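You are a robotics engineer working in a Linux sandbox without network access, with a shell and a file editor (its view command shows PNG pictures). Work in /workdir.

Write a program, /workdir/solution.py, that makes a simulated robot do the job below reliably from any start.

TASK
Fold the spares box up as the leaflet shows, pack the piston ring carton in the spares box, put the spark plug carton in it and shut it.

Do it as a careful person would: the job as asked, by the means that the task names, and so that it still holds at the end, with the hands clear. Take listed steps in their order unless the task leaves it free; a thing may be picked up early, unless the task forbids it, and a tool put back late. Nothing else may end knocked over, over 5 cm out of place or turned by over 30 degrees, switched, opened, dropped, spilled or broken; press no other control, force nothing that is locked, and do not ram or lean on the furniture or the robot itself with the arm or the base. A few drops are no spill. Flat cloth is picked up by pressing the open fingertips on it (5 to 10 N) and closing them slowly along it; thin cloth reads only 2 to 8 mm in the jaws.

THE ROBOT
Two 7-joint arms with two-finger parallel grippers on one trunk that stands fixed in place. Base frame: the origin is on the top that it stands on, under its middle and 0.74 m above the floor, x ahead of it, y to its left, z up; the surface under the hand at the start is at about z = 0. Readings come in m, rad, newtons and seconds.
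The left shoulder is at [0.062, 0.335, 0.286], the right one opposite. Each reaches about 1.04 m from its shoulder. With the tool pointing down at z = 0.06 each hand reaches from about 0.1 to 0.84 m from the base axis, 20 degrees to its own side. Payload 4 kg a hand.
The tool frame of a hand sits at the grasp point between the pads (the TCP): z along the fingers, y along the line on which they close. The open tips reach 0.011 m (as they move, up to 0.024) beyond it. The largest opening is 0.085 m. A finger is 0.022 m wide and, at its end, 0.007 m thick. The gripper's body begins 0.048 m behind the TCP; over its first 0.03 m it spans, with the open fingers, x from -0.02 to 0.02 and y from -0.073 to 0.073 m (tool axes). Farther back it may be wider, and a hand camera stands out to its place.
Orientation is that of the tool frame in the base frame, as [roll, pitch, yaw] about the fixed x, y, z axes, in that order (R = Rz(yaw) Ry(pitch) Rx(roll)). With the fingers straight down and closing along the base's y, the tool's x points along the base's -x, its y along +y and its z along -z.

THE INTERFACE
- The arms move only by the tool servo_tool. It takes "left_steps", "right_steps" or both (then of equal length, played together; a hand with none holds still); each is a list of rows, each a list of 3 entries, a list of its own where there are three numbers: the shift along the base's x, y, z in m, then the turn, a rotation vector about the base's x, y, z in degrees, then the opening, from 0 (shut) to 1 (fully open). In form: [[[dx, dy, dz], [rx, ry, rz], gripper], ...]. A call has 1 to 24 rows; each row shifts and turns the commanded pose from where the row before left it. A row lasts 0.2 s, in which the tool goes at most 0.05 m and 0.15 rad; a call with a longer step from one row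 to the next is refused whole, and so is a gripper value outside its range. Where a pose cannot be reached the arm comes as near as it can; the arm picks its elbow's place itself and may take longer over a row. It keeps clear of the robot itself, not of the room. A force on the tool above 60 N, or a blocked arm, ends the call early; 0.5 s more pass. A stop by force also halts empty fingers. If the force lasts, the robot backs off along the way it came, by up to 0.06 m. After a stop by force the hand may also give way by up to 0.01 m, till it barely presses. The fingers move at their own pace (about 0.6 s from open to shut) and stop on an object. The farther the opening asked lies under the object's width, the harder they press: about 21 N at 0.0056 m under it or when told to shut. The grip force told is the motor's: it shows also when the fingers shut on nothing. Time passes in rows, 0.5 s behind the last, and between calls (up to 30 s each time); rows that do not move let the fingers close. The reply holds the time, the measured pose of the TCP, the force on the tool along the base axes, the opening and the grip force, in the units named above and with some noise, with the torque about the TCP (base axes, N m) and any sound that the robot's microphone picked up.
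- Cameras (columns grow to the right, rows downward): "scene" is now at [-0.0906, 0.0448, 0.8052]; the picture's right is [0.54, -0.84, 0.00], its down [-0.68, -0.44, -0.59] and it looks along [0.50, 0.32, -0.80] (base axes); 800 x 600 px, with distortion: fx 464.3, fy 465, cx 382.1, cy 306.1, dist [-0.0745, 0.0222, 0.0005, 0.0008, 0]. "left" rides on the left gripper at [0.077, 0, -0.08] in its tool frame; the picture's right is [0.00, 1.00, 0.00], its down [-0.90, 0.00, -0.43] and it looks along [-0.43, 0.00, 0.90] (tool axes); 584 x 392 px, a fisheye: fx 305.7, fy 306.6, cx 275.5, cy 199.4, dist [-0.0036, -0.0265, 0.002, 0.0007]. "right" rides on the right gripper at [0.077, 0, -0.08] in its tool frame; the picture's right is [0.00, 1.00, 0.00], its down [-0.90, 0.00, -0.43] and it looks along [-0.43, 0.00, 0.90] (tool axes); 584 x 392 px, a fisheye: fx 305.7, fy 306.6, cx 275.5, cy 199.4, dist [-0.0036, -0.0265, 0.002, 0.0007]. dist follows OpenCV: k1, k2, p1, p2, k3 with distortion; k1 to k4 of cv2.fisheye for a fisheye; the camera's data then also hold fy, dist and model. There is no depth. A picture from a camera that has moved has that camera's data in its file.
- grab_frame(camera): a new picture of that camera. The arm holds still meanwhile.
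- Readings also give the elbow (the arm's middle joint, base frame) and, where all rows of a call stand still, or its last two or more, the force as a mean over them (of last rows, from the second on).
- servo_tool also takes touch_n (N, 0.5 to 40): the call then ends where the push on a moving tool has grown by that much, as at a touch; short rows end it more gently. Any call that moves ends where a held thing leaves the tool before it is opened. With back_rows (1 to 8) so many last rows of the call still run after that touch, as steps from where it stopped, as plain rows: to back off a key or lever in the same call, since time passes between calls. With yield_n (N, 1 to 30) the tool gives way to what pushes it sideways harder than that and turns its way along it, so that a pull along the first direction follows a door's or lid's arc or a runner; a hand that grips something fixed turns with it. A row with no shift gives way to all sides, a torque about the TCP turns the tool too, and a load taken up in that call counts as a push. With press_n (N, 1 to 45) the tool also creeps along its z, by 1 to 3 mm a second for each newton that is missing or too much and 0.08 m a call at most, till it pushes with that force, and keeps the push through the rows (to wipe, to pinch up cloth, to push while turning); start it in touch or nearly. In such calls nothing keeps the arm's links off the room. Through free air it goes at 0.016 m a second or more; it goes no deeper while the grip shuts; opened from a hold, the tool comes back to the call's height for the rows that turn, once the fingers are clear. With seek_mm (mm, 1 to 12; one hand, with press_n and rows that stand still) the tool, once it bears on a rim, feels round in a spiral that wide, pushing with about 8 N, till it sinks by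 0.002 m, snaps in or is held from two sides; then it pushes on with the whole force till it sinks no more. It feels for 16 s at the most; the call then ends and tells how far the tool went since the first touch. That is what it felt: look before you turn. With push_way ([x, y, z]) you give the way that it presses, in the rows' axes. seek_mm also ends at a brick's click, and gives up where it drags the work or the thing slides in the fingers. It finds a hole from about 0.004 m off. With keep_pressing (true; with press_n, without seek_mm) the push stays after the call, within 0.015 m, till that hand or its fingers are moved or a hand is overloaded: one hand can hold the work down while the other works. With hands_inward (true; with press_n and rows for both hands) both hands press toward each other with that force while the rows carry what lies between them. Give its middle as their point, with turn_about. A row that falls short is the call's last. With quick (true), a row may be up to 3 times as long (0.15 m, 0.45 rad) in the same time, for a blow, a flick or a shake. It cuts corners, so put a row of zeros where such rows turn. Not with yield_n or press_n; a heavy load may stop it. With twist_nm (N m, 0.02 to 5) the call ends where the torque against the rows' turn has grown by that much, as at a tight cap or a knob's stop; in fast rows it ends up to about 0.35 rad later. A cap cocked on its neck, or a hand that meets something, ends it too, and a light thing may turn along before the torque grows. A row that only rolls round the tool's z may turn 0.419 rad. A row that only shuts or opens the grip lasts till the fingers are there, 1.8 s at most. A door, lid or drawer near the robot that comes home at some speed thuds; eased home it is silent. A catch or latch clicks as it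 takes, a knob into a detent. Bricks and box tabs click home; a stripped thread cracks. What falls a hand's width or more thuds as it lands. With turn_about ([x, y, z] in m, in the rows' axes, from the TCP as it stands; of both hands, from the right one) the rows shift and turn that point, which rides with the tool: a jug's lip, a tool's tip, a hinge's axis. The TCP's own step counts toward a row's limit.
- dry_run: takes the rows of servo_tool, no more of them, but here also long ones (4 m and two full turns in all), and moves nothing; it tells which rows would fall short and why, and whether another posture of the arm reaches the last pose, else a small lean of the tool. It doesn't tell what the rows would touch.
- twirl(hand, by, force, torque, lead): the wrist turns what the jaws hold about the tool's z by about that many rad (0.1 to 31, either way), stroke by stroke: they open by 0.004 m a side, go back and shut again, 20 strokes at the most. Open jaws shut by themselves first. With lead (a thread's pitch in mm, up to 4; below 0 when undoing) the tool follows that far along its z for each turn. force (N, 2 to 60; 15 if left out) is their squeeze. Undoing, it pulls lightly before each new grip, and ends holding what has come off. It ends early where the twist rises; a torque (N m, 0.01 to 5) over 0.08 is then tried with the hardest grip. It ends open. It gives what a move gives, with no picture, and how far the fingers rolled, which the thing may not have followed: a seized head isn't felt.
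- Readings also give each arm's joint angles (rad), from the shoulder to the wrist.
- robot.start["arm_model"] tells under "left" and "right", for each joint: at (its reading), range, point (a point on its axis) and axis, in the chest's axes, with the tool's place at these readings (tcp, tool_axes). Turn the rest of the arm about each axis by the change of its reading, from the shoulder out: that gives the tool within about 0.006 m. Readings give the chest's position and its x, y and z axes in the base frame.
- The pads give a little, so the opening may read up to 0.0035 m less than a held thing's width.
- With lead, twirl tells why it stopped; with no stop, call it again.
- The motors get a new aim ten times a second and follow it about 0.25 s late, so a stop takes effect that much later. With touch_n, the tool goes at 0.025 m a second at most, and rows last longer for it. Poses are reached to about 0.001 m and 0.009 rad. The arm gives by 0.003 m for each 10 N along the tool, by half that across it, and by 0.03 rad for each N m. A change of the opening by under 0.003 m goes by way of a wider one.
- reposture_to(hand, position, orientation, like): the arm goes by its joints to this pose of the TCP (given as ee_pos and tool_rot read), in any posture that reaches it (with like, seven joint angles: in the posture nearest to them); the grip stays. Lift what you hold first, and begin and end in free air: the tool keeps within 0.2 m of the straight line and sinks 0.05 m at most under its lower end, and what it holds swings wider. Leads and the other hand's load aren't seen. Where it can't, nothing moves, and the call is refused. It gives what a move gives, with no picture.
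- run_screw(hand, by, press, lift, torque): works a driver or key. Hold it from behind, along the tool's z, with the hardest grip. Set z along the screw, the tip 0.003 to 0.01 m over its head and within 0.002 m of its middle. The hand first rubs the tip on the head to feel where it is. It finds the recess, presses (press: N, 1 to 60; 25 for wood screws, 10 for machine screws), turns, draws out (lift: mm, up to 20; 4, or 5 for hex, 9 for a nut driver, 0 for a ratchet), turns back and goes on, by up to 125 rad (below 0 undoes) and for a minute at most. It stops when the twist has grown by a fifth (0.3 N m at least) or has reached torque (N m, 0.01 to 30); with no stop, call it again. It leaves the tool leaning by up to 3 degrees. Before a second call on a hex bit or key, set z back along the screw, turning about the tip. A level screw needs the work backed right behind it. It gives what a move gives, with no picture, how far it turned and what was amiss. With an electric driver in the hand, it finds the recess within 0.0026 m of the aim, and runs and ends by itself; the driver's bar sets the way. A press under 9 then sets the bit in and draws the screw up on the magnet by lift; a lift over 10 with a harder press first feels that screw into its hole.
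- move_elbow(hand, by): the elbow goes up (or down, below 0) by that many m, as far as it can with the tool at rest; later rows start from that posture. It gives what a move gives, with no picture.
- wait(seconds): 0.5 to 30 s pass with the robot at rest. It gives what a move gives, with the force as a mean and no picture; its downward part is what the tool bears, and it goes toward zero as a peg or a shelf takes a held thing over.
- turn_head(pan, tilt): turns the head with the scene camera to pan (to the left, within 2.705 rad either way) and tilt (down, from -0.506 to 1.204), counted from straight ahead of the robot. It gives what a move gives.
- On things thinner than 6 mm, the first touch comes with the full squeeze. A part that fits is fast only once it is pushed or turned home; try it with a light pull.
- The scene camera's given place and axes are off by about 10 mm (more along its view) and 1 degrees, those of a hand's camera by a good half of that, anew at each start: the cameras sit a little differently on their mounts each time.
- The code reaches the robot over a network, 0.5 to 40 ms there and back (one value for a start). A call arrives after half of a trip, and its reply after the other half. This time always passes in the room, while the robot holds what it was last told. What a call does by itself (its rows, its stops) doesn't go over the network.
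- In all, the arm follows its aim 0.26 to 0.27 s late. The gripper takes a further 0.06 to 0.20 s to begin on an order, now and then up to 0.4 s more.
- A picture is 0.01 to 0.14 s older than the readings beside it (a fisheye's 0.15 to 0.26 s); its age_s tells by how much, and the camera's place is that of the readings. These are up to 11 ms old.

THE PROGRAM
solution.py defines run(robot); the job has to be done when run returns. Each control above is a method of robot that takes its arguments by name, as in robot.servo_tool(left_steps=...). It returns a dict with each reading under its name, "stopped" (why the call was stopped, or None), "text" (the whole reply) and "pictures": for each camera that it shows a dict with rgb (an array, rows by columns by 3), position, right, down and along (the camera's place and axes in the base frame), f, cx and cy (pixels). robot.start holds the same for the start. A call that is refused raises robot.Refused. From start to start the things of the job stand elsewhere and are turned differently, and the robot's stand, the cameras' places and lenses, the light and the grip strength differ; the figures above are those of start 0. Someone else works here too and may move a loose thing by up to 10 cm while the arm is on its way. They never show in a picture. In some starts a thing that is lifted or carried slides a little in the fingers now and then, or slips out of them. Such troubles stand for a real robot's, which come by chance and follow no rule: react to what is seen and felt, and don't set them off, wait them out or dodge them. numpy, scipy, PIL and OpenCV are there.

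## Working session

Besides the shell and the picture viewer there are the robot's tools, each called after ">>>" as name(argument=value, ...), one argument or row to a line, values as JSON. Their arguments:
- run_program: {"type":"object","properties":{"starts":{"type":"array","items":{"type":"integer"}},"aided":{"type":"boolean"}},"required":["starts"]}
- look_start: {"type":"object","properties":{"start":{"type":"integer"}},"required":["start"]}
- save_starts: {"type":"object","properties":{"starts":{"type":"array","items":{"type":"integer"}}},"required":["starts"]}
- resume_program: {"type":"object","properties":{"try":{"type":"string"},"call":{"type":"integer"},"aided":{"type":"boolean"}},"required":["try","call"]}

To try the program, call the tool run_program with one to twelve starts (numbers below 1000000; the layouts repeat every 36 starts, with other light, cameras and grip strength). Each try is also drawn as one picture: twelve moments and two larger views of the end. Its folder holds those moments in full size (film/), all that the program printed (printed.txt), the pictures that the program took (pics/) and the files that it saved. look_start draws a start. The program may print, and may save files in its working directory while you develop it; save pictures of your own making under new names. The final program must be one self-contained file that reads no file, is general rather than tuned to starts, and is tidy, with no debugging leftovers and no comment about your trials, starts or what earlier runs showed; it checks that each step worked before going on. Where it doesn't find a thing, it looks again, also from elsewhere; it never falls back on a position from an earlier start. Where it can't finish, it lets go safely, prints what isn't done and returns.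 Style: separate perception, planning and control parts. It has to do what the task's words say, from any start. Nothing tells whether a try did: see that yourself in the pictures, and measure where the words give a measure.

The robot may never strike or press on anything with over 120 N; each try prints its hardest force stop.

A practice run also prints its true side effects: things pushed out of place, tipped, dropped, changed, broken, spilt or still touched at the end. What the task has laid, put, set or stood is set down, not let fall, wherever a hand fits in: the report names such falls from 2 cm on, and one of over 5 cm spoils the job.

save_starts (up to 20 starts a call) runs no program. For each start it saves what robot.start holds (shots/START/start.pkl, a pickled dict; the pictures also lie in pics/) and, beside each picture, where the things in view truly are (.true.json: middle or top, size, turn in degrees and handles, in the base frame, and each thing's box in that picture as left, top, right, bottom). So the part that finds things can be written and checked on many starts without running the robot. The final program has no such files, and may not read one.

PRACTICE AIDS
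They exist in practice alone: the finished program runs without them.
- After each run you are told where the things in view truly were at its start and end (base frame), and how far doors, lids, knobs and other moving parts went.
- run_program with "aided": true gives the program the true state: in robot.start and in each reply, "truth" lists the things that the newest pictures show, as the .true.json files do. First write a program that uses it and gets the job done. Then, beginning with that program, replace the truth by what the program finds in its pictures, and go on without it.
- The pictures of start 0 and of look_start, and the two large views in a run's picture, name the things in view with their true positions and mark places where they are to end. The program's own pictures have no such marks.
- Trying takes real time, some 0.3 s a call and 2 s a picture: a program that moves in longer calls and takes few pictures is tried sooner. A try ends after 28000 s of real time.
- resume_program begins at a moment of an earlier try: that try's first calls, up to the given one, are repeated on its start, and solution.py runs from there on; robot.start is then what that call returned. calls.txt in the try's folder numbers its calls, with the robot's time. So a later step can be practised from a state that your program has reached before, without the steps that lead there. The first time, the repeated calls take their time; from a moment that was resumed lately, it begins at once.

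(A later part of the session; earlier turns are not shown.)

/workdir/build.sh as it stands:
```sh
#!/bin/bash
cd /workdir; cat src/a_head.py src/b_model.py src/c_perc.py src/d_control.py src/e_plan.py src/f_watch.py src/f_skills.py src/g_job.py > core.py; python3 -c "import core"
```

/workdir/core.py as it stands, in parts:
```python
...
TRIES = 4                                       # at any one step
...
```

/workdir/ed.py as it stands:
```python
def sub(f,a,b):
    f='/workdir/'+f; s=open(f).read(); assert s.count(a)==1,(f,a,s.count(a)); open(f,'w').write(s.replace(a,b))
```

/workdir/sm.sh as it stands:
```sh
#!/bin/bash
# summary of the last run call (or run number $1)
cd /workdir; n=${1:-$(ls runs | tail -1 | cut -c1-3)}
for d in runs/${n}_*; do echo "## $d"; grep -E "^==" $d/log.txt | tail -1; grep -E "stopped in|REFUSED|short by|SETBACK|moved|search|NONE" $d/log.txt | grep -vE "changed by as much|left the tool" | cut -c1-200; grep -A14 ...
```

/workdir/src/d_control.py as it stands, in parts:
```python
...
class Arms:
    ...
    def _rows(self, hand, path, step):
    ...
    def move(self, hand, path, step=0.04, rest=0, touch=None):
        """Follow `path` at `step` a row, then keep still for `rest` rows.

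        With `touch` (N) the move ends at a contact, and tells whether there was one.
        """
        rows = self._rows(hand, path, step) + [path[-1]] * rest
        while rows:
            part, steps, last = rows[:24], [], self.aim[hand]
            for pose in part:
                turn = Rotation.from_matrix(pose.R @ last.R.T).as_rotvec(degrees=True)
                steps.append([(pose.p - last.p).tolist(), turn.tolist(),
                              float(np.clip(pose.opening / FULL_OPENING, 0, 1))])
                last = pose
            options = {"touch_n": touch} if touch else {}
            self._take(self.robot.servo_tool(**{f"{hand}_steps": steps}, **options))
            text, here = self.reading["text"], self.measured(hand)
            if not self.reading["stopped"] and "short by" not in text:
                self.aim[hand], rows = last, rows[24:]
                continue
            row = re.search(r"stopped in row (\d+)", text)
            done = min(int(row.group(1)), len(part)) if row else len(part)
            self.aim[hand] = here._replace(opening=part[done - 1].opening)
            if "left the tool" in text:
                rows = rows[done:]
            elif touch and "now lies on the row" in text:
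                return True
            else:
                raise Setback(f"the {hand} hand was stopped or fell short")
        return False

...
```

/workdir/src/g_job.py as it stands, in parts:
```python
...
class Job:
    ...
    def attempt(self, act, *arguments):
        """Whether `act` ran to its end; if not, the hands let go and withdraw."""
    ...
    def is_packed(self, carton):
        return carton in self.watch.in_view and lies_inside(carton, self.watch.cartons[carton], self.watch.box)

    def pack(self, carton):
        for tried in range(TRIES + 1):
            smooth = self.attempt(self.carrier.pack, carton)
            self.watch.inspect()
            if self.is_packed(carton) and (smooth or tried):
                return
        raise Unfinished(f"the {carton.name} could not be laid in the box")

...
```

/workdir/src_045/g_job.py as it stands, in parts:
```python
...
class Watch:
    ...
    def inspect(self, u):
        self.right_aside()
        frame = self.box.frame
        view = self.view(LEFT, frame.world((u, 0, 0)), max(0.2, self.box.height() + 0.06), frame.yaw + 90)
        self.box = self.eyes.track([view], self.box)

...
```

>>> run_program(
  starts=[3,9,0,1,2,5,6,7],
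  aided=true,
)

```text
start 3: the program ran to its end; ended at 712 s after 325 calls; force stops 0; side effects: none; picture: runs/049_start3/film.png
truly, at the start (base frame, m): spares box middle [0.261, 0.509, 0.002], turned 44.0 degrees; piston ring carton middle [0.518, 0.384, 0.009], turned 108.0 degrees; spares box inside top [0.26, 0.511, 0.003], turned 44.0 degrees; spark plug carton middle [0.619, 0.249, 0.011], turned -9.0 degrees; box leaflet middle [0.232, 0.059, 0.133], turned 137.0 degrees; sweet wrapper middle [0.514, 0.076, 0.0], its own corners [[0.527, 0.094, 0.0], [0.492, 0.075, 0.0], [0.5, 0.059, 0.0], [0.535, 0.078, 0.0]], 100% lying open; pebble middle [0.52, 0.099, 0.002], turned -175.0 degrees; spares box right front ear middle [0.41, 0.516, 0.002], turned to -0.0 degrees (shut 90.0, open 0.0); spares box right side middle [0.343, 0.587, 0.002], turned to -0.0 degrees (shut 90.0, open 0.0); spares box right back ear middle [0.276, 0.657, 0.002], turned to 0.0 degrees (shut 90.0, open 0.0); spares box front wall middle [0.328, 0.439, 0.002], turned to -0.0 degrees (shut 90.0, open 0.0); spares box wall top middle [0.348, 0.418, 0.002], turned to -0.0 degrees (shut 90.0, open 0.0); spares box inner wall middle [0.368, 0.397, 0.002], turned to -0.0 degrees (shut 90.0, open 0.0); spares box back wall middle [0.194, 0.58, 0.002], turned to -0.0 degrees (shut 90.0, open 0.0); spares box right lid wing middle [0.202, 0.719, 0.002], turned to 0.0 degrees (shut 90.0, open 0.0); spares box left front ear middle [0.247, 0.362, 0.002], turned to -0.0 degrees (shut 90.0, open 0.0)
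truly, at the end (base frame, m): spares box lid middle [0.512, 0.229, 0.053], turned to 91.9 degrees (shut 90.0, open 0.0); spares box wall top middle [0.565, 0.175, 0.053], turned to 81.0 degrees (shut 90.0, open 0.0); spares box left lid wing middle [0.456, 0.169, 0.034], turned to 90.9 degrees (shut 90.0, open 0.0); spares box lid flap middle [0.559, 0.181, 0.033], turned to 87.7 degrees (shut 90.0, open 0.0); spares box left side middle [0.455, 0.163, 0.027], turned to 89.2 degrees (shut 90.0, open 0.0); spares box inner wall middle [0.562, 0.178, 0.028], turned to 98.1 degrees (shut 90.0, open 0.0); spares box back wall middle [0.466, 0.276, 0.027], turned to 87.5 degrees (shut 90.0, open 0.0); spares box left back ear middle [0.428, 0.232, 0.027], turned to 89.5 degrees (shut 90.0, open 0.0); spares box front wall middle [0.567, 0.173, 0.027], turned to 89.5 degrees (shut 90.0, open 0.0); spares box right lid wing middle [0.573, 0.284, 0.034], turned to 90.2 degrees (shut 90.0, open 0.0); spares box right side middle [0.579, 0.285, 0.027], turned to 89.5 degrees (shut 90.0, open 0.0); sweet wrapper middle [0.514, 0.076, 0.0], its own corners [[0.527, 0.094, 0.0], [0.492, 0.075, 0.0], [0.5, 0.059, 0.0], [0.535, 0.078, 0.0]], 100% lying open; pebble middle [0.52, 0.099, 0.002], turned -175.0 degrees; fallen leaf middle [0.785, 0.106, 0.002], turned 18.0 degrees; clean cotton waste middle [0.846, -0.155, 0.016]; box leaflet middle [0.232, 0.059, 0.133], turned 137.0 degrees
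truly, parts that move: spares box right front ear turns from 90 (shut) to 0 (open) degrees: -0 at the start, -26.6 to 165.8 on the way, 89.6 at the end; spares box right side turns from 90 (shut) to 0 (open) degrees: -0 at the start, -0 to 145.8 on the way, 89.5 at the end; spares box right back ear turns from 90 (shut) to 0 (open) degrees: 0 at the start, -26.5 to 168.3 on the way, 89.4 at the end; spares box front wall turns from 90 (shut) to 0 (open) degrees: -0 at the start, -0 to 90.7 on the way, 89.5 at the end; spares box wall top turns from 90 (shut) to 0 (open) degrees: -0 at the start, -0 to 97.9 on the way, 81 at the end; spares box inner wall turns from 90 (shut) to 0 (open) degrees: -0 at the start, -0.5 to 108.2 on the way, 98.1 at the end; spares box back wall turns from 90 (shut) to 0 (open) degrees: -0 at the start, -0.2 to 90.5 on the way, 87.5 at the end; spares box right lid wing turns from 90 (shut) to 0 (open) degrees: 0 at the start, 0 to 154 on the way, 90.2 at the end

start 9: the program ran to its end; ended at 669 s after 301 calls; force stops 0; side effects: none; picture: runs/049_start9/film.png
truly, at the start (base frame, m): spares box middle [0.368, 0.335, 0.002], turned 69.0 degrees; piston ring carton middle [0.627, 0.042, 0.009], turned 23.0 degrees; spares box inside top [0.367, 0.336, 0.003], turned 69.0 degrees; spark plug carton middle [0.512, 0.129, 0.011], turned 132.0 degrees; bottle cap middle [0.587, -0.615, 0.194], turned 135.0 degrees; solvent bottle middle [0.587, -0.615, 0.099], turned 135.0 degrees; spares box right side middle [0.408, 0.44, 0.002], turned to 0.0 degrees (shut 90.0, open 0.0); spares box right back ear middle [0.318, 0.475, 0.002], turned to 0.0 degrees (shut 90.0, open 0.0); spares box right front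 ear middle [0.499, 0.405, 0.002], turned to -0.0 degrees (shut 90.0, open 0.0); spares box back wall middle [0.277, 0.37, 0.002], turned to -0.0 degrees (shut 90.0, open 0.0); wash pan middle [0.75, -0.453, 0.051], turned 135.0 degrees; spares box front wall middle [0.459, 0.301, 0.002], turned to -0.0 degrees (shut 90.0, open 0.0); spares box right lid wing middle [0.224, 0.498, 0.002], turned to 0.0 degrees (shut 90.0, open 0.0); spares box wall top middle [0.486, 0.291, 0.002], turned to -0.0 degrees (shut 90.0, open 0.0); spares box lid middle [0.191, 0.403, 0.002], turned to 0.0 degrees (shut 90.0, open 0.0); spares box inner wall middle [0.513, 0.28, 0.002], turned to -0.0 degrees (shut 90.0, open 0.0)
truly, at the end (base frame, m): spares box lid middle [0.509, 0.231, 0.053], turned to 91.7 degrees (shut 90.0, open 0.0); spares box wall top middle [0.563, 0.178, 0.053], turned to 81.5 degrees (shut 90.0, open 0.0); pebble middle [0.52, -0.042, 0.002], turned -175.0 degrees; spares box left lid wing middle [0.454, 0.17, 0.034], turned to 90.2 degrees (shut 90.0, open 0.0); spares box lid flap middle [0.557, 0.184, 0.033], turned to 87.9 degrees (shut 90.0, open 0.0); sweet wrapper middle [0.514, -0.065, 0.0], its own corners [[0.527, -0.048, 0.0], [0.492, -0.067, 0.0], [0.5, -0.082, 0.0], [0.535, -0.064, 0.0]], 100% lying open; spares box left side middle [0.453, 0.164, 0.027], turned to 89.9 degrees (shut 90.0, open 0.0); spares box inner wall middle [0.56, 0.18, 0.028], turned to 97.6 degrees (shut 90.0, open 0.0); spares box back wall middle [0.462, 0.277, 0.027], turned to 87.5 degrees (shut 90.0, open 0.0); spares box front wall middle [0.565, 0.175, 0.027], turned to 89.5 degrees (shut 90.0, open 0.0); spares box right lid wing middle [0.569, 0.287, 0.034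], turned to 89.1 degrees (shut 90.0, open 0.0); spares box right side middle [0.575, 0.288, 0.027], turned to 89.8 degrees (shut 90.0, open 0.0); fallen leaf middle [0.785, -0.036, 0.002], turned 18.0 degrees; fallen leaf middle [0.768, 0.073, 0.002], turned 100.0 degrees; box leaflet middle [0.205, 0.033, 0.133], turned 135.0 degrees; clean cotton waste middle [0.846, -0.296, 0.016]
truly, parts that move: spares box right side turns from 90 (shut) to 0 (open) degrees: 0 at the start, 0 to 146.7 on the way, 89.8 at the end; spares box right back ear turns from 90 (shut) to 0 (open) degrees: 0 at the start, -27.9 to 168.4 on the way, 89.4 at the end; spares box right front ear turns from 90 (shut) to 0 (open) degrees: -0 at the start, -27.9 to 165.2 on the way, 89.6 at the end; spares box back wall turns from 90 (shut) to 0 (open) degrees: -0 at the start, -0.2 to 90.5 on the way, 87.5 at the end; spares box front wall turns from 90 (shut) to 0 (open) degrees: -0 at the start, -0 to 90.6 on the way, 89.5 at the end; spares box right lid wing turns from 90 (shut) to 0 (open) degrees: 0 at the start, 0 to 151.7 on the way, 89.1 at the end; spares box wall top turns from 90 (shut) to 0 (open) degrees: -0 at the start, -0 to 97.9 on the way, 81.5 at the end; spares box lid turns from 90 (shut) to 0 (open) degrees: 0 at the start, -0.5 to 91.7 on the way, 91.7 at the end

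start 0: the program ran to its end; ended at 688 s after 312 calls; force stops 0; side effects: plug carton was dropped, not set down; spark plug carton was let fall 7 cm into its place; picture: runs/049_start0/film.png
truly, at the start (base frame, m): spares box middle [0.318, 0.411, 0.002], turned 68.0 degrees; piston ring carton middle [0.61, 0.103, 0.009], turned -83.0 degrees; spares box inside top [0.317, 0.412, 0.003], turned 68.0 degrees; spark plug carton middle [0.525, 0.25, 0.011], turned 131.0 degrees; bottle cap middle [0.587, -0.544, 0.194], turned 135.0 degrees; solvent bottle middle [0.587, -0.544, 0.099], turned 135.0 degrees; spares box right front ear middle [0.451, 0.479, 0.002], turned to -0.0 degrees (shut 90.0, open 0.0); spares box right side middle [0.361, 0.515, 0.002], turned to -0.0 degrees (shut 90.0, open 0.0); spares box front wall middle [0.409, 0.375, 0.002], turned to -0.0 degrees (shut 90.0, open 0.0); spares box wall top middle [0.435, 0.364, 0.002], turned to -0.0 degrees (shut 90.0, open 0.0); spares box inner wall middle [0.462, 0.353, 0.002], turned to -0.0 degrees (shut 90.0, open 0.0); spares box right back ear middle [0.271, 0.552, 0.002], turned to 0.0 degrees (shut 90.0, open 0.0); spares box back wall middle [0.228, 0.448, 0.002], turned to -0.0 degrees (shut 90.0, open 0.0); wash pan middle [0.75, -0.382, 0.051], turned 135.0 degrees; spares box left front ear middle [0.367, 0.271, 0.002], turned to -0.0 degrees (shut 90.0, open 0.0); spares box left side middle [0.276, 0.307, 0.002], turned to -0.0 degrees (shut 90.0, open 0.0)
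truly, at the end (base frame, m): spares box middle [0.516, 0.223, 0.002], turned 45.0 degrees; piston ring carton middle [0.531, 0.243, 0.012], turned -45.0 degrees; spares box inside top [0.515, 0.225, 0.003], turned 45.0 degrees; spark plug carton middle [0.597, 0.099, 0.011], turned 165.0 degrees; spares box wall top middle [0.565, 0.175, 0.053], turned to 80.8 degrees (shut 90.0, open 0.0); spares box inner wall middle [0.562, 0.178, 0.028], turned to 98.3 degrees (shut 90.0, open 0.0); spares box front wall middle [0.567, 0.172, 0.027], turned to 89.5 degrees (shut 90.0, open 0.0); spares box left side middle [0.455, 0.162, 0.027], turned to 89.1 degrees (shut 90.0, open 0.0); spares box left back ear middle [0.427, 0.231, 0.027], turned to 89.3 degrees (shut 90.0, open 0.0); spares box right side middle [0.578, 0.285, 0.027], turned to 89.1 degrees (shut 90.0, open 0.0); pebble middle [0.52, 0.029, 0.002], turned -175.0 degrees; spares box back wall middle [0.453, 0.287, 0.019], turned to 44.1 degrees (shut 90.0, open 0.0); spares box right back ear middle [0.51, 0.313, 0.027], turned to 91.1 degrees (shut 90.0, open 0.0); sweet wrapper middle [0.514, 0.006, 0.0], its own corners [[0.527, 0.023, 0.0], [0.492, 0.004, 0.0], [0.5, -0.012, 0.0], [0.535, 0.007, 0.0]], 100% lying open; spares box left lid wing middle [0.363, 0.263, 0.104], turned to 92.6 degrees (shut 90.0, open 0.0); spares box lid middle [0.411, 0.329, 0.09], turned to 8.0 degrees (shut 90.0, open 0.0)
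truly, parts that move: spares box right front ear turns from 90 (shut) to 0 (open) degrees: -0 at the start, -20 to 167.9 on the way, 89.6 at the end; spares box right side turns from 90 (shut) to 0 (open) degrees: -0 at the start, -0 to 143.3 on the way, 89.1 at the end; spares box front wall turns from 90 (shut) to 0 (open) degrees: -0 at the start, -0 to 90.6 on the way, 89.5 at the end; spares box wall top turns from 90 (shut) to 0 (open) degrees: -0 at the start, -0 to 97.8 on the way, 80.8 at the end; spares box inner wall turns from 90 (shut) to 0 (open) degrees: -0 at the start, -0.7 to 109.6 on the way, 98.3 at the end; spares box right back ear turns from 90 (shut) to 0 (open) degrees: 0 at the start, -19.9 to 171.4 on the way, 91.1 at the end; spares box back wall turns from 90 (shut) to 0 (open) degrees: -0 at the start, -0.3 to 90.5 on the way, 44.1 at the end; spares box left front ear turns from 90 (shut) to 0 (open) degrees: -0 at the start, -27.9 to 168.2 on the way, 89.6 at the end

start 1: the program ran to its end; ended at 701 s after 320 calls; force stops 0; side effects: none; picture: runs/049_start1/film.png
truly, at the start (base frame, m): spares box middle [0.357, 0.349, 0.002], turned 25.0 degrees; piston ring carton middle [0.646, 0.186, 0.009], turned -125.0 degrees; spares box inside top [0.356, 0.35, 0.003], turned 25.0 degrees; spark plug carton middle [0.504, 0.167, 0.011], turned -115.0 degrees; box leaflet middle [0.219, 0.036, 0.133], turned 139.0 degrees; spares box inner wall middle [0.421, 0.208, 0.002], turned to -0.0 degrees (shut 90.0, open 0.0); pebble middle [0.52, -0.042, 0.002], turned -175.0 degrees; spares box wall top middle [0.409, 0.234, 0.002], turned to -0.0 degrees (shut 90.0, open 0.0); spares box right lid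 wing middle [0.369, 0.566, 0.002], turned to 0.0 degrees (shut 90.0, open 0.0); sweet wrapper middle [0.514, -0.065, 0.0], its own corners [[0.527, -0.048, 0.0], [0.492, -0.067, 0.0], [0.5, -0.082, 0.0], [0.535, -0.064, 0.0]], 100% lying open; spares box front wall middle [0.397, 0.26, 0.002], turned to -0.0 degrees (shut 90.0, open 0.0); spares box left front ear middle [0.296, 0.214, 0.002], turned to -0.0 degrees (shut 90.0, open 0.0); spares box right back ear middle [0.419, 0.483, 0.002], turned to 0.0 degrees (shut 90.0, open 0.0); spares box lid middle [0.278, 0.521, 0.002], turned to -0.0 degrees (shut 90.0, open 0.0); spares box right front ear middle [0.499, 0.307, 0.002], turned to -0.0 degrees (shut 90.0, open 0.0); spares box lid flap middle [0.242, 0.601, 0.002], turned to 0.0 degrees (shut 90.0, open 0.0)
truly, at the end (base frame, m): spares box lid middle [0.507, 0.23, 0.052], turned to 92.5 degrees (shut 90.0, open 0.0); spares box wall top middle [0.561, 0.176, 0.053], turned to 81.0 degrees (shut 90.0, open 0.0); pebble middle [0.52, -0.042, 0.002], turned -175.0 degrees; spares box left lid wing middle [0.451, 0.17, 0.033], turned to 90.6 degrees (shut 90.0, open 0.0); spares box lid flap middle [0.555, 0.182, 0.031], turned to 87.2 degrees (shut 90.0, open 0.0); sweet wrapper middle [0.514, -0.065, 0.0], its own corners [[0.527, -0.048, 0.0], [0.492, -0.067, 0.0], [0.5, -0.082, 0.0], [0.535, -0.064, 0.0]], 100% lying open; spares box left side middle [0.451, 0.163, 0.027], turned to 89.3 degrees (shut 90.0, open 0.0); spares box inner wall middle [0.558, 0.179, 0.028], turned to 98.1 degrees (shut 90.0, open 0.0); spares box back wall middle [0.461, 0.276, 0.027], turned to 87.5 degrees (shut 90.0, open 0.0); spares box front wall middle [0.563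, 0.174, 0.027], turned to 89.5 degrees (shut 90.0, open 0.0); spares box right lid wing middle [0.567, 0.286, 0.033], turned to 88.8 degrees (shut 90.0, open 0.0); spares box right side middle [0.573, 0.286, 0.027], turned to 89.6 degrees (shut 90.0, open 0.0); fallen leaf middle [0.785, -0.036, 0.002], turned 18.0 degrees; fallen leaf middle [0.768, 0.073, 0.002], turned 100.0 degrees; box leaflet middle [0.219, 0.036, 0.133], turned 139.0 degrees; clean cotton waste middle [0.846, -0.296, 0.016]
truly, parts that move: spares box inner wall turns from 90 (shut) to 0 (open) degrees: -0 at the start, -1.2 to 108.9 on the way, 98.1 at the end; spares box wall top turns from 90 (shut) to 0 (open) degrees: -0 at the start, -0 to 98 on the way, 81 at the end; spares box right lid wing turns from 90 (shut) to 0 (open) degrees: 0 at the start, 0 to 150.9 on the way, 88.8 at the end; spares box front wall turns from 90 (shut) to 0 (open) degrees: -0 at the start, -0.1 to 90.6 on the way, 89.5 at the end; spares box left front ear turns from 90 (shut) to 0 (open) degrees: -0 at the start, -20.9 to 167.3 on the way, 89.6 at the end; spares box right back ear turns from 90 (shut) to 0 (open) degrees: 0 at the start, -26.4 to 168.3 on the way, 89.4 at the end; spares box lid turns from 90 (shut) to 0 (open) degrees: -0 at the start, -0.9 to 92.5 on the way, 92.5 at the end; spares box right front ear turns from 90 (shut) to 0 (open) degrees: -0 at the start, -26.4 to 166 on the way, 89.6 at the end

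start 2: the program ran to its end; ended at 678 s after 309 calls; force stops 0; side effects: none; picture: runs/049_start2/film.png
truly, at the start (base frame, m): spares box middle [0.365, 0.336, 0.002], turned 46.0 degrees; piston ring carton middle [0.573, 0.041, 0.009], turned -67.0 degrees; spares box inside top [0.364, 0.337, 0.003], turned 46.0 degrees; spark plug carton middle [0.635, 0.2, 0.011], turned -106.0 degrees; bottle cap middle [0.587, -0.615, 0.194], turned 135.0 degrees; solvent bottle middle [0.587, -0.615, 0.099], turned 135.0 degrees; wash pan middle [0.75, -0.453, 0.051], turned 135.0 degrees; spares box right lid wing middle [0.298, 0.543, 0.002], turned to 0.0 degrees (shut 90.0, open 0.0); spares box right back ear middle [0.374, 0.484, 0.002], turned to 0.0 degrees (shut 90.0, open 0.0); spares box right side middle [0.444, 0.416, 0.002], turned to -0.0 degrees (shut 90.0, open 0.0); spares box lid middle [0.23, 0.468, 0.002], turned to 0.0 degrees (shut 90.0, open 0.0); spares box back wall middle [0.296, 0.404, 0.002], turned to -0.0 degrees (shut 90.0, open 0.0); spares box lid flap middle [0.167, 0.529, 0.002], turned to 0.0 degrees (shut 90.0, open 0.0); clean cotton waste middle [0.846, -0.296, 0.016]; spares box right front ear middle [0.513, 0.348, 0.002], turned to -0.0 degrees (shut 90.0, open 0.0)
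truly, at the end (base frame, m): spares box middle [0.513, 0.225, 0.002], turned 45.0 degrees; spares box lid middle [0.508, 0.23, 0.054], turned to 91.7 degrees (shut 90.0, open 0.0); spares box wall top middle [0.562, 0.176, 0.053], turned to 80.7 degrees (shut 90.0, open 0.0); pebble middle [0.52, -0.042, 0.002], turned -175.0 degrees; spares box left lid wing middle [0.453, 0.171, 0.034], turned to 91.1 degrees (shut 90.0, open 0.0); spares box lid flap middle [0.556, 0.182, 0.034], turned to 87.9 degrees (shut 90.0, open 0.0); sweet wrapper middle [0.514, -0.065, 0.0], its own corners [[0.527, -0.048, 0.0], [0.492, -0.067, 0.0], [0.5, -0.082, 0.0], [0.535, -0.064, 0.0]], 100% lying open; spares box inner wall middle [0.559, 0.179, 0.028], turned to 98.4 degrees (shut 90.0, open 0.0); spares box left side middle [0.452, 0.164, 0.027], turned to 89.2 degrees (shut 90.0, open 0.0); spares box back wall middle [0.462, 0.277, 0.027], turned to 87.5 degrees (shut 90.0, open 0.0); spares box front wall middle [0.564, 0.174, 0.027], turned to 89.5 degrees (shut 90.0, open 0.0); spares box left back ear middle [0.424, 0.233, 0.027], turned to 89.5 degrees (shut 90.0, open 0.0); spares box right lid wing middle [0.569, 0.285, 0.034], turned to 90.0 degrees (shut 90.0, open 0.0); spares box right side middle [0.575, 0.286, 0.027], turned to 89.6 degrees (shut 90.0, open 0.0); fallen leaf middle [0.785, -0.036, 0.002], turned 18.0 degrees; fallen leaf middle [0.768, 0.073, 0.002], turned 100.0 degrees
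truly, parts that move: spares box right lid wing turns from 90 (shut) to 0 (open) degrees: 0 at the start, 0 to 153.4 on the way, 90 at the end; spares box right back ear turns from 90 (shut) to 0 (open) degrees: 0 at the start, -25.4 to 165 on the way, 89.4 at the end; spares box right side turns from 90 (shut) to 0 (open) degrees: -0 at the start, -0 to 145.4 on the way, 89.6 at the end; spares box lid turns from 90 (shut) to 0 (open) degrees: 0 at the start, -0.5 to 91.7 on the way, 91.7 at the end; spares box back wall turns from 90 (shut) to 0 (open) degrees: -0 at the start, -0.1 to 90.5 on the way, 87.5 at the end; spares box lid flap turns from 90 (shut) to 0 (open) degrees: 0 at the start, 0 to 106.8 on the way, 87.9 at the end; spares box right front ear turns from 90 (shut) to 0 (open) degrees: -0 at the start, -25.5 to 166.5 on the way, 89.6 at the end; spares box front wall turns from 90 (shut) to 0 (open) degrees: -0 at the start, -0 to 90.6 on the way, 89.5 at the end

start 5: the program ran to its end; ended at 682 s after 305 calls; force stops 0; side effects: none; picture: runs/049_start5/film.png
truly, at the start (base frame, m): spares box middle [0.356, 0.316, 0.002], turned 39.0 degrees; piston ring carton middle [0.62, 0.001, 0.009], turned 28.0 degrees; spares box inside top [0.355, 0.318, 0.003], turned 39.0 degrees; spark plug carton middle [0.623, 0.193, 0.011], turned -118.0 degrees; box leaflet middle [0.223, 0.061, 0.133], turned 143.0 degrees; spares box right back ear middle [0.383, 0.462, 0.002], turned to 0.0 degrees (shut 90.0, open 0.0); spares box right lid wing middle [0.315, 0.53, 0.002], turned to 0.0 degrees (shut 90.0, open 0.0); spares box right side middle [0.443, 0.386, 0.002], turned to -0.0 degrees (shut 90.0, open 0.0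); spares box left front ear middle [0.329, 0.17, 0.002], turned to -0.0 degrees (shut 90.0, open 0.0); pebble middle [0.52, -0.042, 0.002], turned -175.0 degrees; sweet wrapper middle [0.514, -0.065, 0.0], its own corners [[0.527, -0.048, 0.0], [0.492, -0.067, 0.0], [0.5, -0.082, 0.0], [0.535, -0.064, 0.0]], 100% lying open; spares box inner wall middle [0.452, 0.196, 0.002], turned to -0.0 degrees (shut 90.0, open 0.0); spares box back wall middle [0.295, 0.392, 0.002], turned to -0.0 degrees (shut 90.0, open 0.0); spares box lid middle [0.238, 0.464, 0.002], turned to 0.0 degrees (shut 90.0, open 0.0); spares box wall top middle [0.434, 0.218, 0.002], turned to -0.0 degrees (shut 90.0, open 0.0); spares box front wall middle [0.416, 0.24, 0.002], turned to -0.0 degrees (shut 90.0, open 0.0)
truly, at the end (base frame, m): spares box lid middle [0.509, 0.229, 0.052], turned to 92.7 degrees (shut 90.0, open 0.0); spares box wall top middle [0.563, 0.176, 0.053], turned to 80.8 degrees (shut 90.0, open 0.0); pebble middle [0.52, -0.042, 0.002], turned -175.0 degrees; spares box left lid wing middle [0.454, 0.169, 0.033], turned to 90.9 degrees (shut 90.0, open 0.0); spares box lid flap middle [0.557, 0.182, 0.031], turned to 87.0 degrees (shut 90.0, open 0.0); sweet wrapper middle [0.514, -0.065, 0.0], its own corners [[0.527, -0.048, 0.0], [0.492, -0.067, 0.0], [0.5, -0.082, 0.0], [0.535, -0.064, 0.0]], 100% lying open; spares box inner wall middle [0.56, 0.179, 0.028], turned to 98.3 degrees (shut 90.0, open 0.0); spares box left side middle [0.453, 0.163, 0.027], turned to 89.3 degrees (shut 90.0, open 0.0); spares box back wall middle [0.463, 0.276, 0.027], turned to 87.5 degrees (shut 90.0, open 0.0); spares box front wall middle [0.565, 0.174, 0.027], turned to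 89.5 degrees (shut 90.0, open 0.0); spares box left back ear middle [0.425, 0.231, 0.027], turned to 89.6 degrees (shut 90.0, open 0.0); spares box right lid wing middle [0.569, 0.285, 0.033], turned to 90.4 degrees (shut 90.0, open 0.0); spares box right side middle [0.575, 0.286, 0.027], turned to 89.5 degrees (shut 90.0, open 0.0); fallen leaf middle [0.785, -0.036, 0.002], turned 18.0 degrees; fallen leaf middle [0.768, 0.073, 0.002], turned 100.0 degrees; box leaflet middle [0.223, 0.061, 0.133], turned 143.0 degrees
truly, parts that move: spares box right back ear turns from 90 (shut) to 0 (open) degrees: 0 at the start, -21.2 to 170.9 on the way, 89.4 at the end; spares box right lid wing turns from 90 (shut) to 0 (open) degrees: 0 at the start, 0 to 154.2 on the way, 90.4 at the end; spares box right side turns from 90 (shut) to 0 (open) degrees: -0 at the start, -0 to 143.8 on the way, 89.5 at the end; spares box left front ear turns from 90 (shut) to 0 (open) degrees: -0 at the start, -22 to 168.1 on the way, 89.6 at the end; spares box inner wall turns from 90 (shut) to 0 (open) degrees: -0 at the start, -0.5 to 108.9 on the way, 98.3 at the end; spares box back wall turns from 90 (shut) to 0 (open) degrees: -0 at the start, -0.1 to 90.5 on the way, 87.5 at the end; spares box lid turns from 90 (shut) to 0 (open) degrees: 0 at the start, -1.8 to 92.7 on the way, 92.7 at the end; spares box wall top turns from 90 (shut) to 0 (open) degrees: -0 at the start, -0 to 98 on the way, 80.8 at the end

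start 6: the program ran to its end; ended at 728 s after 323 calls; force stops 0; side effects: none; picture: runs/049_start6/film.png
truly, at the start (base frame, m): spares box middle [0.374, 0.335, 0.002], turned 32.0 degrees; piston ring carton middle [0.608, 0.21, 0.009], turned -104.0 degrees; spares box inside top [0.373, 0.337, 0.003], turned 32.0 degrees; spark plug carton middle [0.576, 0.074, 0.011], turned -136.0 degrees; bottle cap middle [0.587, -0.615, 0.194], turned 135.0 degrees; solvent bottle middle [0.587, -0.615, 0.099], turned 135.0 degrees; spares box right back ear middle [0.418, 0.477, 0.002], turned to 0.0 degrees (shut 90.0, open 0.0); spares box right lid wing middle [0.358, 0.552, 0.002], turned to 0.0 degrees (shut 90.0, open 0.0); spares box right side middle [0.469, 0.395, 0.002], turned to -0.0 degrees (shut 90.0, open 0.0); wash pan middle [0.75, -0.453, 0.051], turned 135.0 degrees; spares box lid middle [0.274, 0.496, 0.002], turned to -0.0 degrees (shut 90.0, open 0.0); spares box back wall middle [0.322, 0.418, 0.002], turned to -0.0 degrees (shut 90.0, open 0.0); spares box lid flap middle [0.227, 0.57, 0.002], turned to 0.0 degrees (shut 90.0, open 0.0); spares box right front ear middle [0.521, 0.312, 0.002], turned to -0.0 degrees (shut 90.0, open 0.0); spares box left lid wing middle [0.186, 0.445, 0.002], turned to 0.0 degrees (shut 90.0, open 0.0); spares box front wall middle [0.426, 0.253, 0.002], turned to -0.0 degrees (shut 90.0, open 0.0)
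truly, at the end (base frame, m): spares box lid middle [0.507, 0.229, 0.052], turned to 92.7 degrees (shut 90.0, open 0.0); spares box wall top middle [0.56, 0.176, 0.053], turned to 81.2 degrees (shut 90.0, open 0.0); pebble middle [0.52, -0.042, 0.002], turned -175.0 degrees; spares box left lid wing middle [0.451, 0.169, 0.033], turned to 90.1 degrees (shut 90.0, open 0.0); spares box lid flap middle [0.554, 0.182, 0.031], turned to 87.0 degrees (shut 90.0, open 0.0); sweet wrapper middle [0.514, -0.065, 0.0], its own corners [[0.527, -0.048, 0.0], [0.492, -0.067, 0.0], [0.5, -0.082, 0.0], [0.535, -0.064, 0.0]], 100% lying open; spares box inner wall middle [0.558, 0.179, 0.028], turned to 97.9 degrees (shut 90.0, open 0.0); spares box left side middle [0.45, 0.163, 0.027], turned to 89.3 degrees (shut 90.0, open 0.0); spares box front wall middle [0.563, 0.174, 0.027], turned to 89.5 degrees (shut 90.0, open 0.0); spares box back wall middle [0.461, 0.276, 0.027], turned to 87.5 degrees (shut 90.0, open 0.0); spares box left back ear middle [0.422, 0.232, 0.027], turned to 89.5 degrees (shut 90.0, open 0.0); spares box right lid wing middle [0.568, 0.286, 0.033], turned to 87.9 degrees (shut 90.0, open 0.0); spares box right side middle [0.573, 0.286, 0.027], turned to 89.3 degrees (shut 90.0, open 0.0); fallen leaf middle [0.785, -0.036, 0.002], turned 18.0 degrees; fallen leaf middle [0.768, 0.073, 0.002], turned 100.0 degrees; box leaflet middle [0.211, 0.059, 0.133], turned 136.0 degrees
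truly, parts that move: spares box right back ear turns from 90 (shut) to 0 (open) degrees: 0 at the start, -22.6 to 168.4 on the way, 89.4 at the end; spares box right lid wing turns from 90 (shut) to 0 (open) degrees: 0 at the start, 0 to 147.9 on the way, 87.9 at the end; spares box right side turns from 90 (shut) to 0 (open) degrees: -0 at the start, -0 to 144.3 on the way, 89.3 at the end; spares box lid turns from 90 (shut) to 0 (open) degrees: -0 at the start, -0.5 to 92.7 on the way, 92.7 at the end; spares box back wall turns from 90 (shut) to 0 (open) degrees: -0 at the start, -0.1 to 90.5 on the way, 87.5 at the end; spares box lid flap turns from 90 (shut) to 0 (open) degrees: 0 at the start, 0 to 107 on the way, 87 at the end; spares box right front ear turns from 90 (shut) to 0 (open) degrees: -0 at the start, -22.7 to 165.9 on the way, 89.6 at the end; spares box left lid wing turns from 90 (shut) to 0 (open) degrees: 0 at the start, 0 to 153.4 on the way, 90.1 at the end

start 7: the program ran to its end; ended at 741 s after 341 calls; force stops 0; side effects: none; picture: runs/049_start7/film.png
truly, at the start (base frame, m): spares box middle [0.32, 0.411, 0.002], turned 19.0 degrees; piston ring carton middle [0.583, 0.316, 0.009], turned 39.0 degrees; spares box inside top [0.32, 0.413, 0.003], turned 19.0 degrees; spark plug carton middle [0.537, 0.208, 0.011], turned -105.0 degrees; box leaflet middle [0.203, 0.075, 0.133], turned 125.0 degrees; spares box right side middle [0.427, 0.447, 0.002], turned to -0.0 degrees (shut 90.0, open 0.0); spares box right back ear middle [0.396, 0.539, 0.002], turned to 0.0 degrees (shut 90.0, open 0.0); spares box back wall middle [0.289, 0.504, 0.002], turned to -0.0 degrees (shut 90.0, open 0.0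); spares box right front ear middle [0.458, 0.355, 0.002], turned to -0.0 degrees (shut 90.0, open 0.0); spares box right lid wing middle [0.355, 0.626, 0.002], turned to 0.0 degrees (shut 90.0, open 0.0); pebble middle [0.52, 0.029, 0.002], turned -175.0 degrees; sweet wrapper middle [0.514, 0.006, 0.0], its own corners [[0.527, 0.023, 0.0], [0.492, 0.004, 0.0], [0.5, -0.012, 0.0], [0.535, 0.007, 0.0]], 100% lying open; spares box front wall middle [0.351, 0.319, 0.002], turned to -0.0 degrees (shut 90.0, open 0.0); spares box lid middle [0.26, 0.591, 0.002], turned to 0.0 degrees (shut 90.0, open 0.0); spares box wall top middle [0.36, 0.292, 0.002], turned to -0.0 degrees (shut 90.0, open 0.0); spares box left side middle [0.214, 0.376, 0.002], turned to -0.0 degrees (shut 90.0, open 0.0)
truly, at the end (base frame, m): spares box inside top [0.512, 0.226, 0.003], turned 45.0 degrees; spares box lid middle [0.509, 0.229, 0.051], turned to 93.6 degrees (shut 90.0, open 0.0); spares box wall top middle [0.562, 0.176, 0.053], turned to 81.1 degrees (shut 90.0, open 0.0); spares box left lid wing middle [0.453, 0.17, 0.032], turned to 90.9 degrees (shut 90.0, open 0.0); spares box lid flap middle [0.556, 0.182, 0.029], turned to 86.2 degrees (shut 90.0, open 0.0); spares box inner wall middle [0.56, 0.179, 0.028], turned to 98.0 degrees (shut 90.0, open 0.0); spares box left side middle [0.453, 0.163, 0.027], turned to 89.6 degrees (shut 90.0, open 0.0); spares box back wall middle [0.462, 0.276, 0.027], turned to 87.6 degrees (shut 90.0, open 0.0); spares box front wall middle [0.565, 0.174, 0.027], turned to 89.5 degrees (shut 90.0, open 0.0); sweet wrapper middle [0.514, 0.006, 0.0], its own corners [[0.527, 0.023, 0.0], [0.492, 0.004, 0.0], [0.5, -0.012, 0.0], [0.535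, 0.007, 0.0]], 100% lying open; pebble middle [0.52, 0.029, 0.002], turned -175.0 degrees; spares box right lid wing middle [0.569, 0.286, 0.032], turned to 88.0 degrees (shut 90.0, open 0.0); spares box right side middle [0.575, 0.286, 0.027], turned to 89.5 degrees (shut 90.0, open 0.0); fallen leaf middle [0.785, 0.035, 0.002], turned 18.0 degrees; fallen leaf middle [0.768, 0.144, 0.002], turned 100.0 degrees; box leaflet middle [0.203, 0.075, 0.133], turned 125.0 degrees
truly, parts that move: spares box right side turns from 90 (shut) to 0 (open) degrees: -0 at the start, -0 to 145.1 on the way, 89.5 at the end; spares box right back ear turns from 90 (shut) to 0 (open) degrees: 0 at the start, -24.7 to 167 on the way, 89.4 at the end; spares box back wall turns from 90 (shut) to 0 (open) degrees: -0 at the start, -0.1 to 90.5 on the way, 87.6 at the end; spares box right front ear turns from 90 (shut) to 0 (open) degrees: -0 at the start, -24.7 to 167.2 on the way, 89.6 at the end; spares box right lid wing turns from 90 (shut) to 0 (open) degrees: 0 at the start, 0 to 149.3 on the way, 88 at the end; spares box front wall turns from 90 (shut) to 0 (open) degrees: -0 at the start, -0 to 90.6 on the way, 89.5 at the end; spares box lid turns from 90 (shut) to 0 (open) degrees: 0 at the start, -0.7 to 93.6 on the way, 93.6 at the end; spares box wall top turns from 90 (shut) to 0 (open) degrees: -0 at the start, -0 to 97.8 on the way, 81.1 at the end
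```

```bash
cd /workdir; ./sm.sh; sed -n '/== packing the piston/,$p' runs/049_start0/log.txt | cut -c1-260
```

```text
## runs/049_start0
== packing the spark plug carton 934s fw=90 wt=81 iw=98 bw=44 lid=8 fl=56 fs=89 ffe=90 fbe=91 fwi=90 ns=89 nfe=90 nbe=89 nwi=93
   moved piston ring carton [0.61  0.103 0.009] [0.637 0.179 0.009] -86.0 tilt 0
  SETBACK the fingers missed the piston ring carton
  REFUSED servo_tool row 1 steps farther than a row can; nothing moved
Refused: row 1 steps farther than a row can; nothing moved
FAILED packing the spark plug carton rkdir/core.py", line 710, in fly
## runs/049_start1
== shutting the lid 1029s fw=90 wt=81 iw=98 bw=88 lid=92 fl=87 fs=90 ffe=90 fbe=89 fwi=89 ns=89 nfe=90 nbe=90 nwi=91
## runs/049_start2
== shutting the lid 972s fw=90 wt=81 iw=98 bw=88 lid=92 fl=88 fs=90 ffe=90 fbe=89 fwi=90 ns=89 nfe=90 nbe=90 nwi=91
## runs/049_start3
== shutting the lid 1045s fw=90 wt=81 iw=98 bw=88 lid=92 fl=88 fs=90 ffe=90 fbe=89 fwi=90 ns=89 nfe=90 nbe=90 nwi=91
   moved piston ring carton [0.632 0.086 0.009] [0.583 0.008 0.009] 179.0 tilt 0
## runs/049_start5
== shutting the lid 994s fw=90 wt=81 iw=98 bw=88 lid=93 fl=87 fs=90 ffe=90 fbe=89 fwi=90 ns=89 nfe=90 nbe=90 nwi=91
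## runs/049_start6
== shutting the lid 1070s fw=90 wt=81 iw=98 bw=88 lid=93 fl=87 fs=89 ffe=90 fbe=89 fwi=88 ns=89 nfe=90 nbe=90 nwi=90
## runs/049_start7
== shutting the lid 1083s fw=90 wt=81 iw=98 bw=88 lid=94 fl=86 fs=90 ffe=90 fbe=89 fwi=88 ns=90 nfe=90 nbe=89 nwi=91
   moved piston ring carton [0.583 0.316 0.009] [0.604 0.264 0.009] 41.0 tilt 0
  SETBACK something is in the left hand's way
   moved spark plug carton [0.537 0.208 0.011] [0.541 0.207 0.011] -105.0 tilt 0
## runs/049_start9
== shutting the lid 922s fw=90 wt=82 iw=98 bw=88 lid=92 fl=88 fs=90 ffe=90 fbe=89 fwi=89 ns=90 nfe=90 nbe=89 nwi=90
== packing the piston ring carton 920s fw=90 wt=81 iw=98 bw=44 lid=8 fl=56 fs=89 ffe=90 fbe=91 fwi=90 ns=89 nfe=90 nbe=89 nwi=93
306 679s fly/fly l(246,-55,89) w85 
307 0s pick/hover_over v307_left.pkl
  CARTON spark  0.23 off 2 0d
308 680s fly/fly l(249,-56,70) w40 
309 684s pick/lower l(250,-56,12) w40 
310 686s pick/set_opening l(250,-56,11) w24 
311 688s bring/fly l(51,-40,80) F(-0,3,-1) w13 stopped in row 10 (left hand): the held thing left the tool; the commanded pose is now the measured one
  REFUSED servo_tool row 1 steps farther than a row can; nothing moved
FAILED packing the spark plug carton rkdir/core.py", line 710, in fly
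    self.move(hand, [raised(q) for q in across] + [pose], rest=2)
    ~~~~~~~~~^^^^^^^^^^^^^^^^^^^^^^^^^^^^^^^^^^^^^^^^^^^^^^^^^^^^
  File "/workdir/core.py", line 664, in move
    self._take(self.robot.servo_tool(**{f"{hand}_steps": steps}, **options))
               ~~~~~~~~~~~~~~~~~~~~~^^^^^^^^^^^^^^^^^^^^^^^^^^^^^^^^^^^^^^^
  File "/workdir/harness.py", line 32, in call
    try: r=f(**kw)
           ~^^^^^^
           ~~~~~~~~~~~~^^
Refused: row 1 steps farther than a row can; nothing moved

== packing the spark plug carton 934s fw=90 wt=81 iw=98 bw=44 lid=8 fl=56 fs=89 ffe=90 fbe=91 fwi=90 ns=89 nfe=90 nbe=89 nwi=93
```

```bash
cd /workdir; grep -B7 -A24 "moved piston" runs/049_start7/log.txt | cut -c1-170; echo; grep -B5 -A8 "moved piston" runs/049_start0/log.txt | cut -c1-170; echo; grep -B5 -A8 "moved piston" runs/049_start3/log.txt | cut -c1-170; grep -E "straighten" runs/049_start3/log.txt | cut -c1-170 | head -8; grep roll_front runs/049_start3/log.txt | cut -c1-170
```

```text
19 40s fly/fly l(421,212,214) 
20 0s park/look_over_table v020_left.pkl
21 45s fly/fly l(173,220,85) w85 
22 0s pick/hover_over v022_left.pkl
  CARTON piston 0.20 off 2 1d
23 47s fly/fly l(177,218,68) w66 
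24 50s pick/lower l(177,218,18) w66 stopped in row 12 (left hand): the force on the tool changed by as much as was asked; the commanded pose now lies on the row's line, a
   moved piston ring carton [0.583 0.316 0.009] [0.604 0.264 0.009] 41.0 tilt 0
  SETBACK something is in the left hand's way
25 51s withdraw/shift r(797,-65,320) 
26 52s withdraw/shift l(176,218,121) w66 
27 55s fly/fly l(1.0,9.8,183) 
28 57s inspect/straighten -0.28 0.21 0.04 1.99 -0.01 1.11 -0.01 like -0.29 0.21 0.00 2.00 0.00 0.94 -0.04 off 0.6 
29 0s make_ready/inspect v029_left.pkl
  SEE 1  err(-0.1,0.6,-0.5d) ag0.97
30 61s fly/fly l(293,157,217) 
31 62s look_over_table/straighten 0.29 0.56 0.01 1.31 -0.00 1.28 0.50 like 0.30 0.56 0.00 1.31 0.00 1.27 0.49 off 0.4 
32 0s park/look_over_table v032_left.pkl
33 64s fly/fly l(418,211,216) 
34 0s park/look_over_table v034_left.pkl
35 70s fly/fly l(178,218,85) w85 
36 0s pick/hover_over v036_left.pkl
  CARTON piston 0.16 off 1 3d
37 72s fly/fly l(234,221,84) w85 
38 0s pick/hover_over v038_left.pkl
  CARTON piston 0.19 off 2 -0d
39 73s fly/fly l(233,222,67) w66 
40 76s pick/lower l(231,223,7.7) w66 
41 78s pick/set_opening l(231,223,4.5) w49 
42 82s bring/fly l(407,212,39) w49 
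43 84s carry/set_down l(408,212,4.6) w49 stopped in row 9 (left hand): the force on the tool changed by as much as was asked; the commanded pose now lies on the row's lin
44 86s set_down/set_opening l(408,212,6.1) w58 

20 39s fly/fly l(385,-178,85) w85 
21 0s pick/hover_over v021_left.pkl
  CARTON piston 0.26 off 2 0d
22 40s fly/fly l(384,-176,68) w66 
23 44s pick/lower l(386,-176,10) w66 
   moved piston ring carton [0.61  0.103 0.009] [0.637 0.179 0.009] -86.0 tilt 0
24 45s pick/set_opening l(386,-176,4.9) w38 
  SETBACK the fingers missed the piston ring carton
25 48s withdraw/shift l(386,-175,119) w38 
26 48s withdraw/shift r(472,-644,320) 
27 54s fly/fly l(37,-11,182) box(2,1,0d) 
28 55s fly/fly l(20,-3.4,185) box(2,1,0d) 
29 57s inspect/straighten -0.21 0.18 0.04 2.02 -0.00 1.08 -0.93 like -0.23 0.17 0.00 2.03 0.00 0.94 -0.96 off 0.8 box(2,1,0d) 
30 0s make_ready/inspect v030_left.pkl box(2,1,0d)

153 326s fly/fly l(-41,-18,75) 
154 329s hold_down/lower l(-41,-17,18) 
155 331s press/shift l(-41,-17,5.4) F(-1,-0,11) 
156 332s press/shift l(-40,-17,5.1) F(-2,-2,25) 
157 335s fly/fly r(200,-18,50) 
   moved piston ring carton [0.632 0.086 0.009] [0.583 0.008 0.009] 179.0 tilt 0
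158 0s fold_front/confirm v158_left.pkl
  FIT confirm err(0.7,0.0,0.1d) ag0.86/35
159 336s curl_front/meet_edge r(195,-17,6.3) 
160 338s curl_front/meet_edge r(196,-18,-0.1) F(1,-0,2) 
161 339s meet_edge/shift r(189,-18,0.0) F(5,-0,2) 
162 341s meet_edge/shift r(189,-18,0.1) F(8,-1,2) 
163 342s meet_edge/shift r(189,-18,0.1) F(9,-1,2) 
164 344s fold_front/curl_front r(169,-18,54) F(6,0,2) fw=13 wt=24 iw=14 
4 11s right_well_away/straighten -0.07 0.34 0.01 1.32 0.00 1.48 0.08 like -0.07 0.34 0.00 1.33 0.00 1.48 0.07 off 0.6 box(21,3,2d) 
6 17s measure_blank/straighten -0.95 0.19 0.05 1.90 -0.01 1.20 -0.78 like -0.98 0.18 0.00 1.91 0.00 1.05 -0.80 off 0.4 box(21,3,2d) 
11 26s measure_blank/straighten -0.64 0.22 -0.07 2.01 0.02 1.05 1.40 like -0.57 0.21 0.00 2.02 0.00 0.91 1.41 off 0.4 box(21,3,2d) 
31 64s inspect/straighten -0.72 0.21 0.01 2.00 0.00 1.11 -0.04 like -0.72 0.20 0.00 2.01 0.00 0.93 -0.04 off 0.6 
34 70s look_over_table/straighten 0.29 0.56 0.01 1.30 -0.01 1.28 0.50 like 0.30 0.56 0.00 1.31 0.00 1.27 0.48 off 0.7 
48 97s inspect/straighten -0.72 0.21 0.02 2.00 -0.01 1.11 -0.02 like -0.72 0.20 0.00 2.01 0.00 0.93 -0.05 off 0.2 
151 322s inspect/straighten 0.14 0.26 0.02 1.89 -0.01 0.99 -0.91 like 0.15 0.26 0.00 1.89 0.00 0.99 -0.93 off 0.6 
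324 712s inspect/straighten 0.27 0.44 0.01 1.62 -0.01 1.08 -1.04 like 0.28 0.44 0.00 1.62 0.00 1.08 -1.06 off 0.5 box(4,1,-1d) 
173 362s fold_front/roll_front r(177,-19,27) F(3,-1,1) L(-1,-1,25) wt=26 
174 367s fold_front/roll_front r(40,-18,65) F(3,1,3) L(-2,-1,25) fw=91 wt=63 iw=11 ffe=94 nfe=95 
175 371s fold_front/roll_front r(61,-19,58) F(-0,1,3) w49 L(-3,-1,24) fw=88 wt=73 ffe=92 
176 373s fold_front/roll_front r(55,-20,8.9) F(-2,1,1) w38 L(-2,-2,24) box(-0,2,-0d) fw=90 wt=98 iw=50 fs=90 ns=90 nfe=92 
177 375s fold_front/roll_front r(60,-19,8.1) F(-2,-1,1) w29 L(-1,-1,24) box(-0,2,-0d) iw=61 ffe=90 nfe=90 
178 378s fold_front/roll_front r(63,-19,8.9) F(-4,-1,2) w20 L(-2,-2,25) box(-0,2,-0d) fw=89 wt=81 iw=86 
179 379s fold_front/roll_front r(68,-20,9.5) F(-3,-0,2) w9 L(-1,-2,25) box(-0,2,-0d) wt=72 iw=108 
180 380s fold_front/roll_front r(68,-19,9.4) F(-2,-4,8) w9 L(-2,-1,24) box(-0,2,-0d) 
181 382s fold_front/roll_front r(69,-19,6.0) w30 L(-1,-2,24) box(-0,2,-0d) wt=77 iw=102 
182 383s roll_front/shift r(69,-20,74) F(1,-0,-2) w30 L(-1,-2,24) box(-0,2,-0d) 
```

```bash
cd /workdir; cat > /tmp/p2.py <<'E'
import sys; sys.path.insert(0,'/workdir')
from ed import sub
sub('src/d_control.py','''                rows = rows[done:]
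''','''                rows = self._rows(hand, rows[done:], step)
''')
sub('src/g_job.py','''        for tried in range(TRIES + 1):
            smooth = self.attempt(self.carrier.pack, carton)
            self.watch.inspect()
            if self.is_packed(carton) and (smooth or tried):
                return
''','''        for tried in range(TRIES + 2):
            smooth = self.attempt(self.carrier.pack, carton)
            self.watch.inspect()
            if self.is_packed(carton) and (smooth or tried >= TRIES - 1):
                return
''')
E
python3 /tmp/p2.py && ./build.sh; grep -n "packing\|shutting" runs/049_start0/q.txt | cut -c1-50 | sed -n '1,3p;10,14p'; sed -n '300,306p' runs/049_start0/calls.txt | cut -c1-120
```

```text
252:292 packing the piston ring carton l 0.31 0.40
253:293 packing the piston ring carton l 0.22 1.01
254:294 packing the piston ring carton l 0.22 1.01
261:303 packing the piston ring carton l 0.02 0.66
262:304 packing the piston ring carton l 0.34 0.40
263:306 packing the spark plug carton l 0.47 1.06 
264:308 packing the spark plug carton l 0.48 1.07 
265:309 packing the spark plug carton l 0.48 1.14 
300 663.5 s grab_frame
301 667.3 s servo_tool
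302 669.0 s servo_tool
303 670.4 s servo_tool
304 675.0 s servo_tool
305 675.0 s grab_frame
306 678.7 s servo_tool
```

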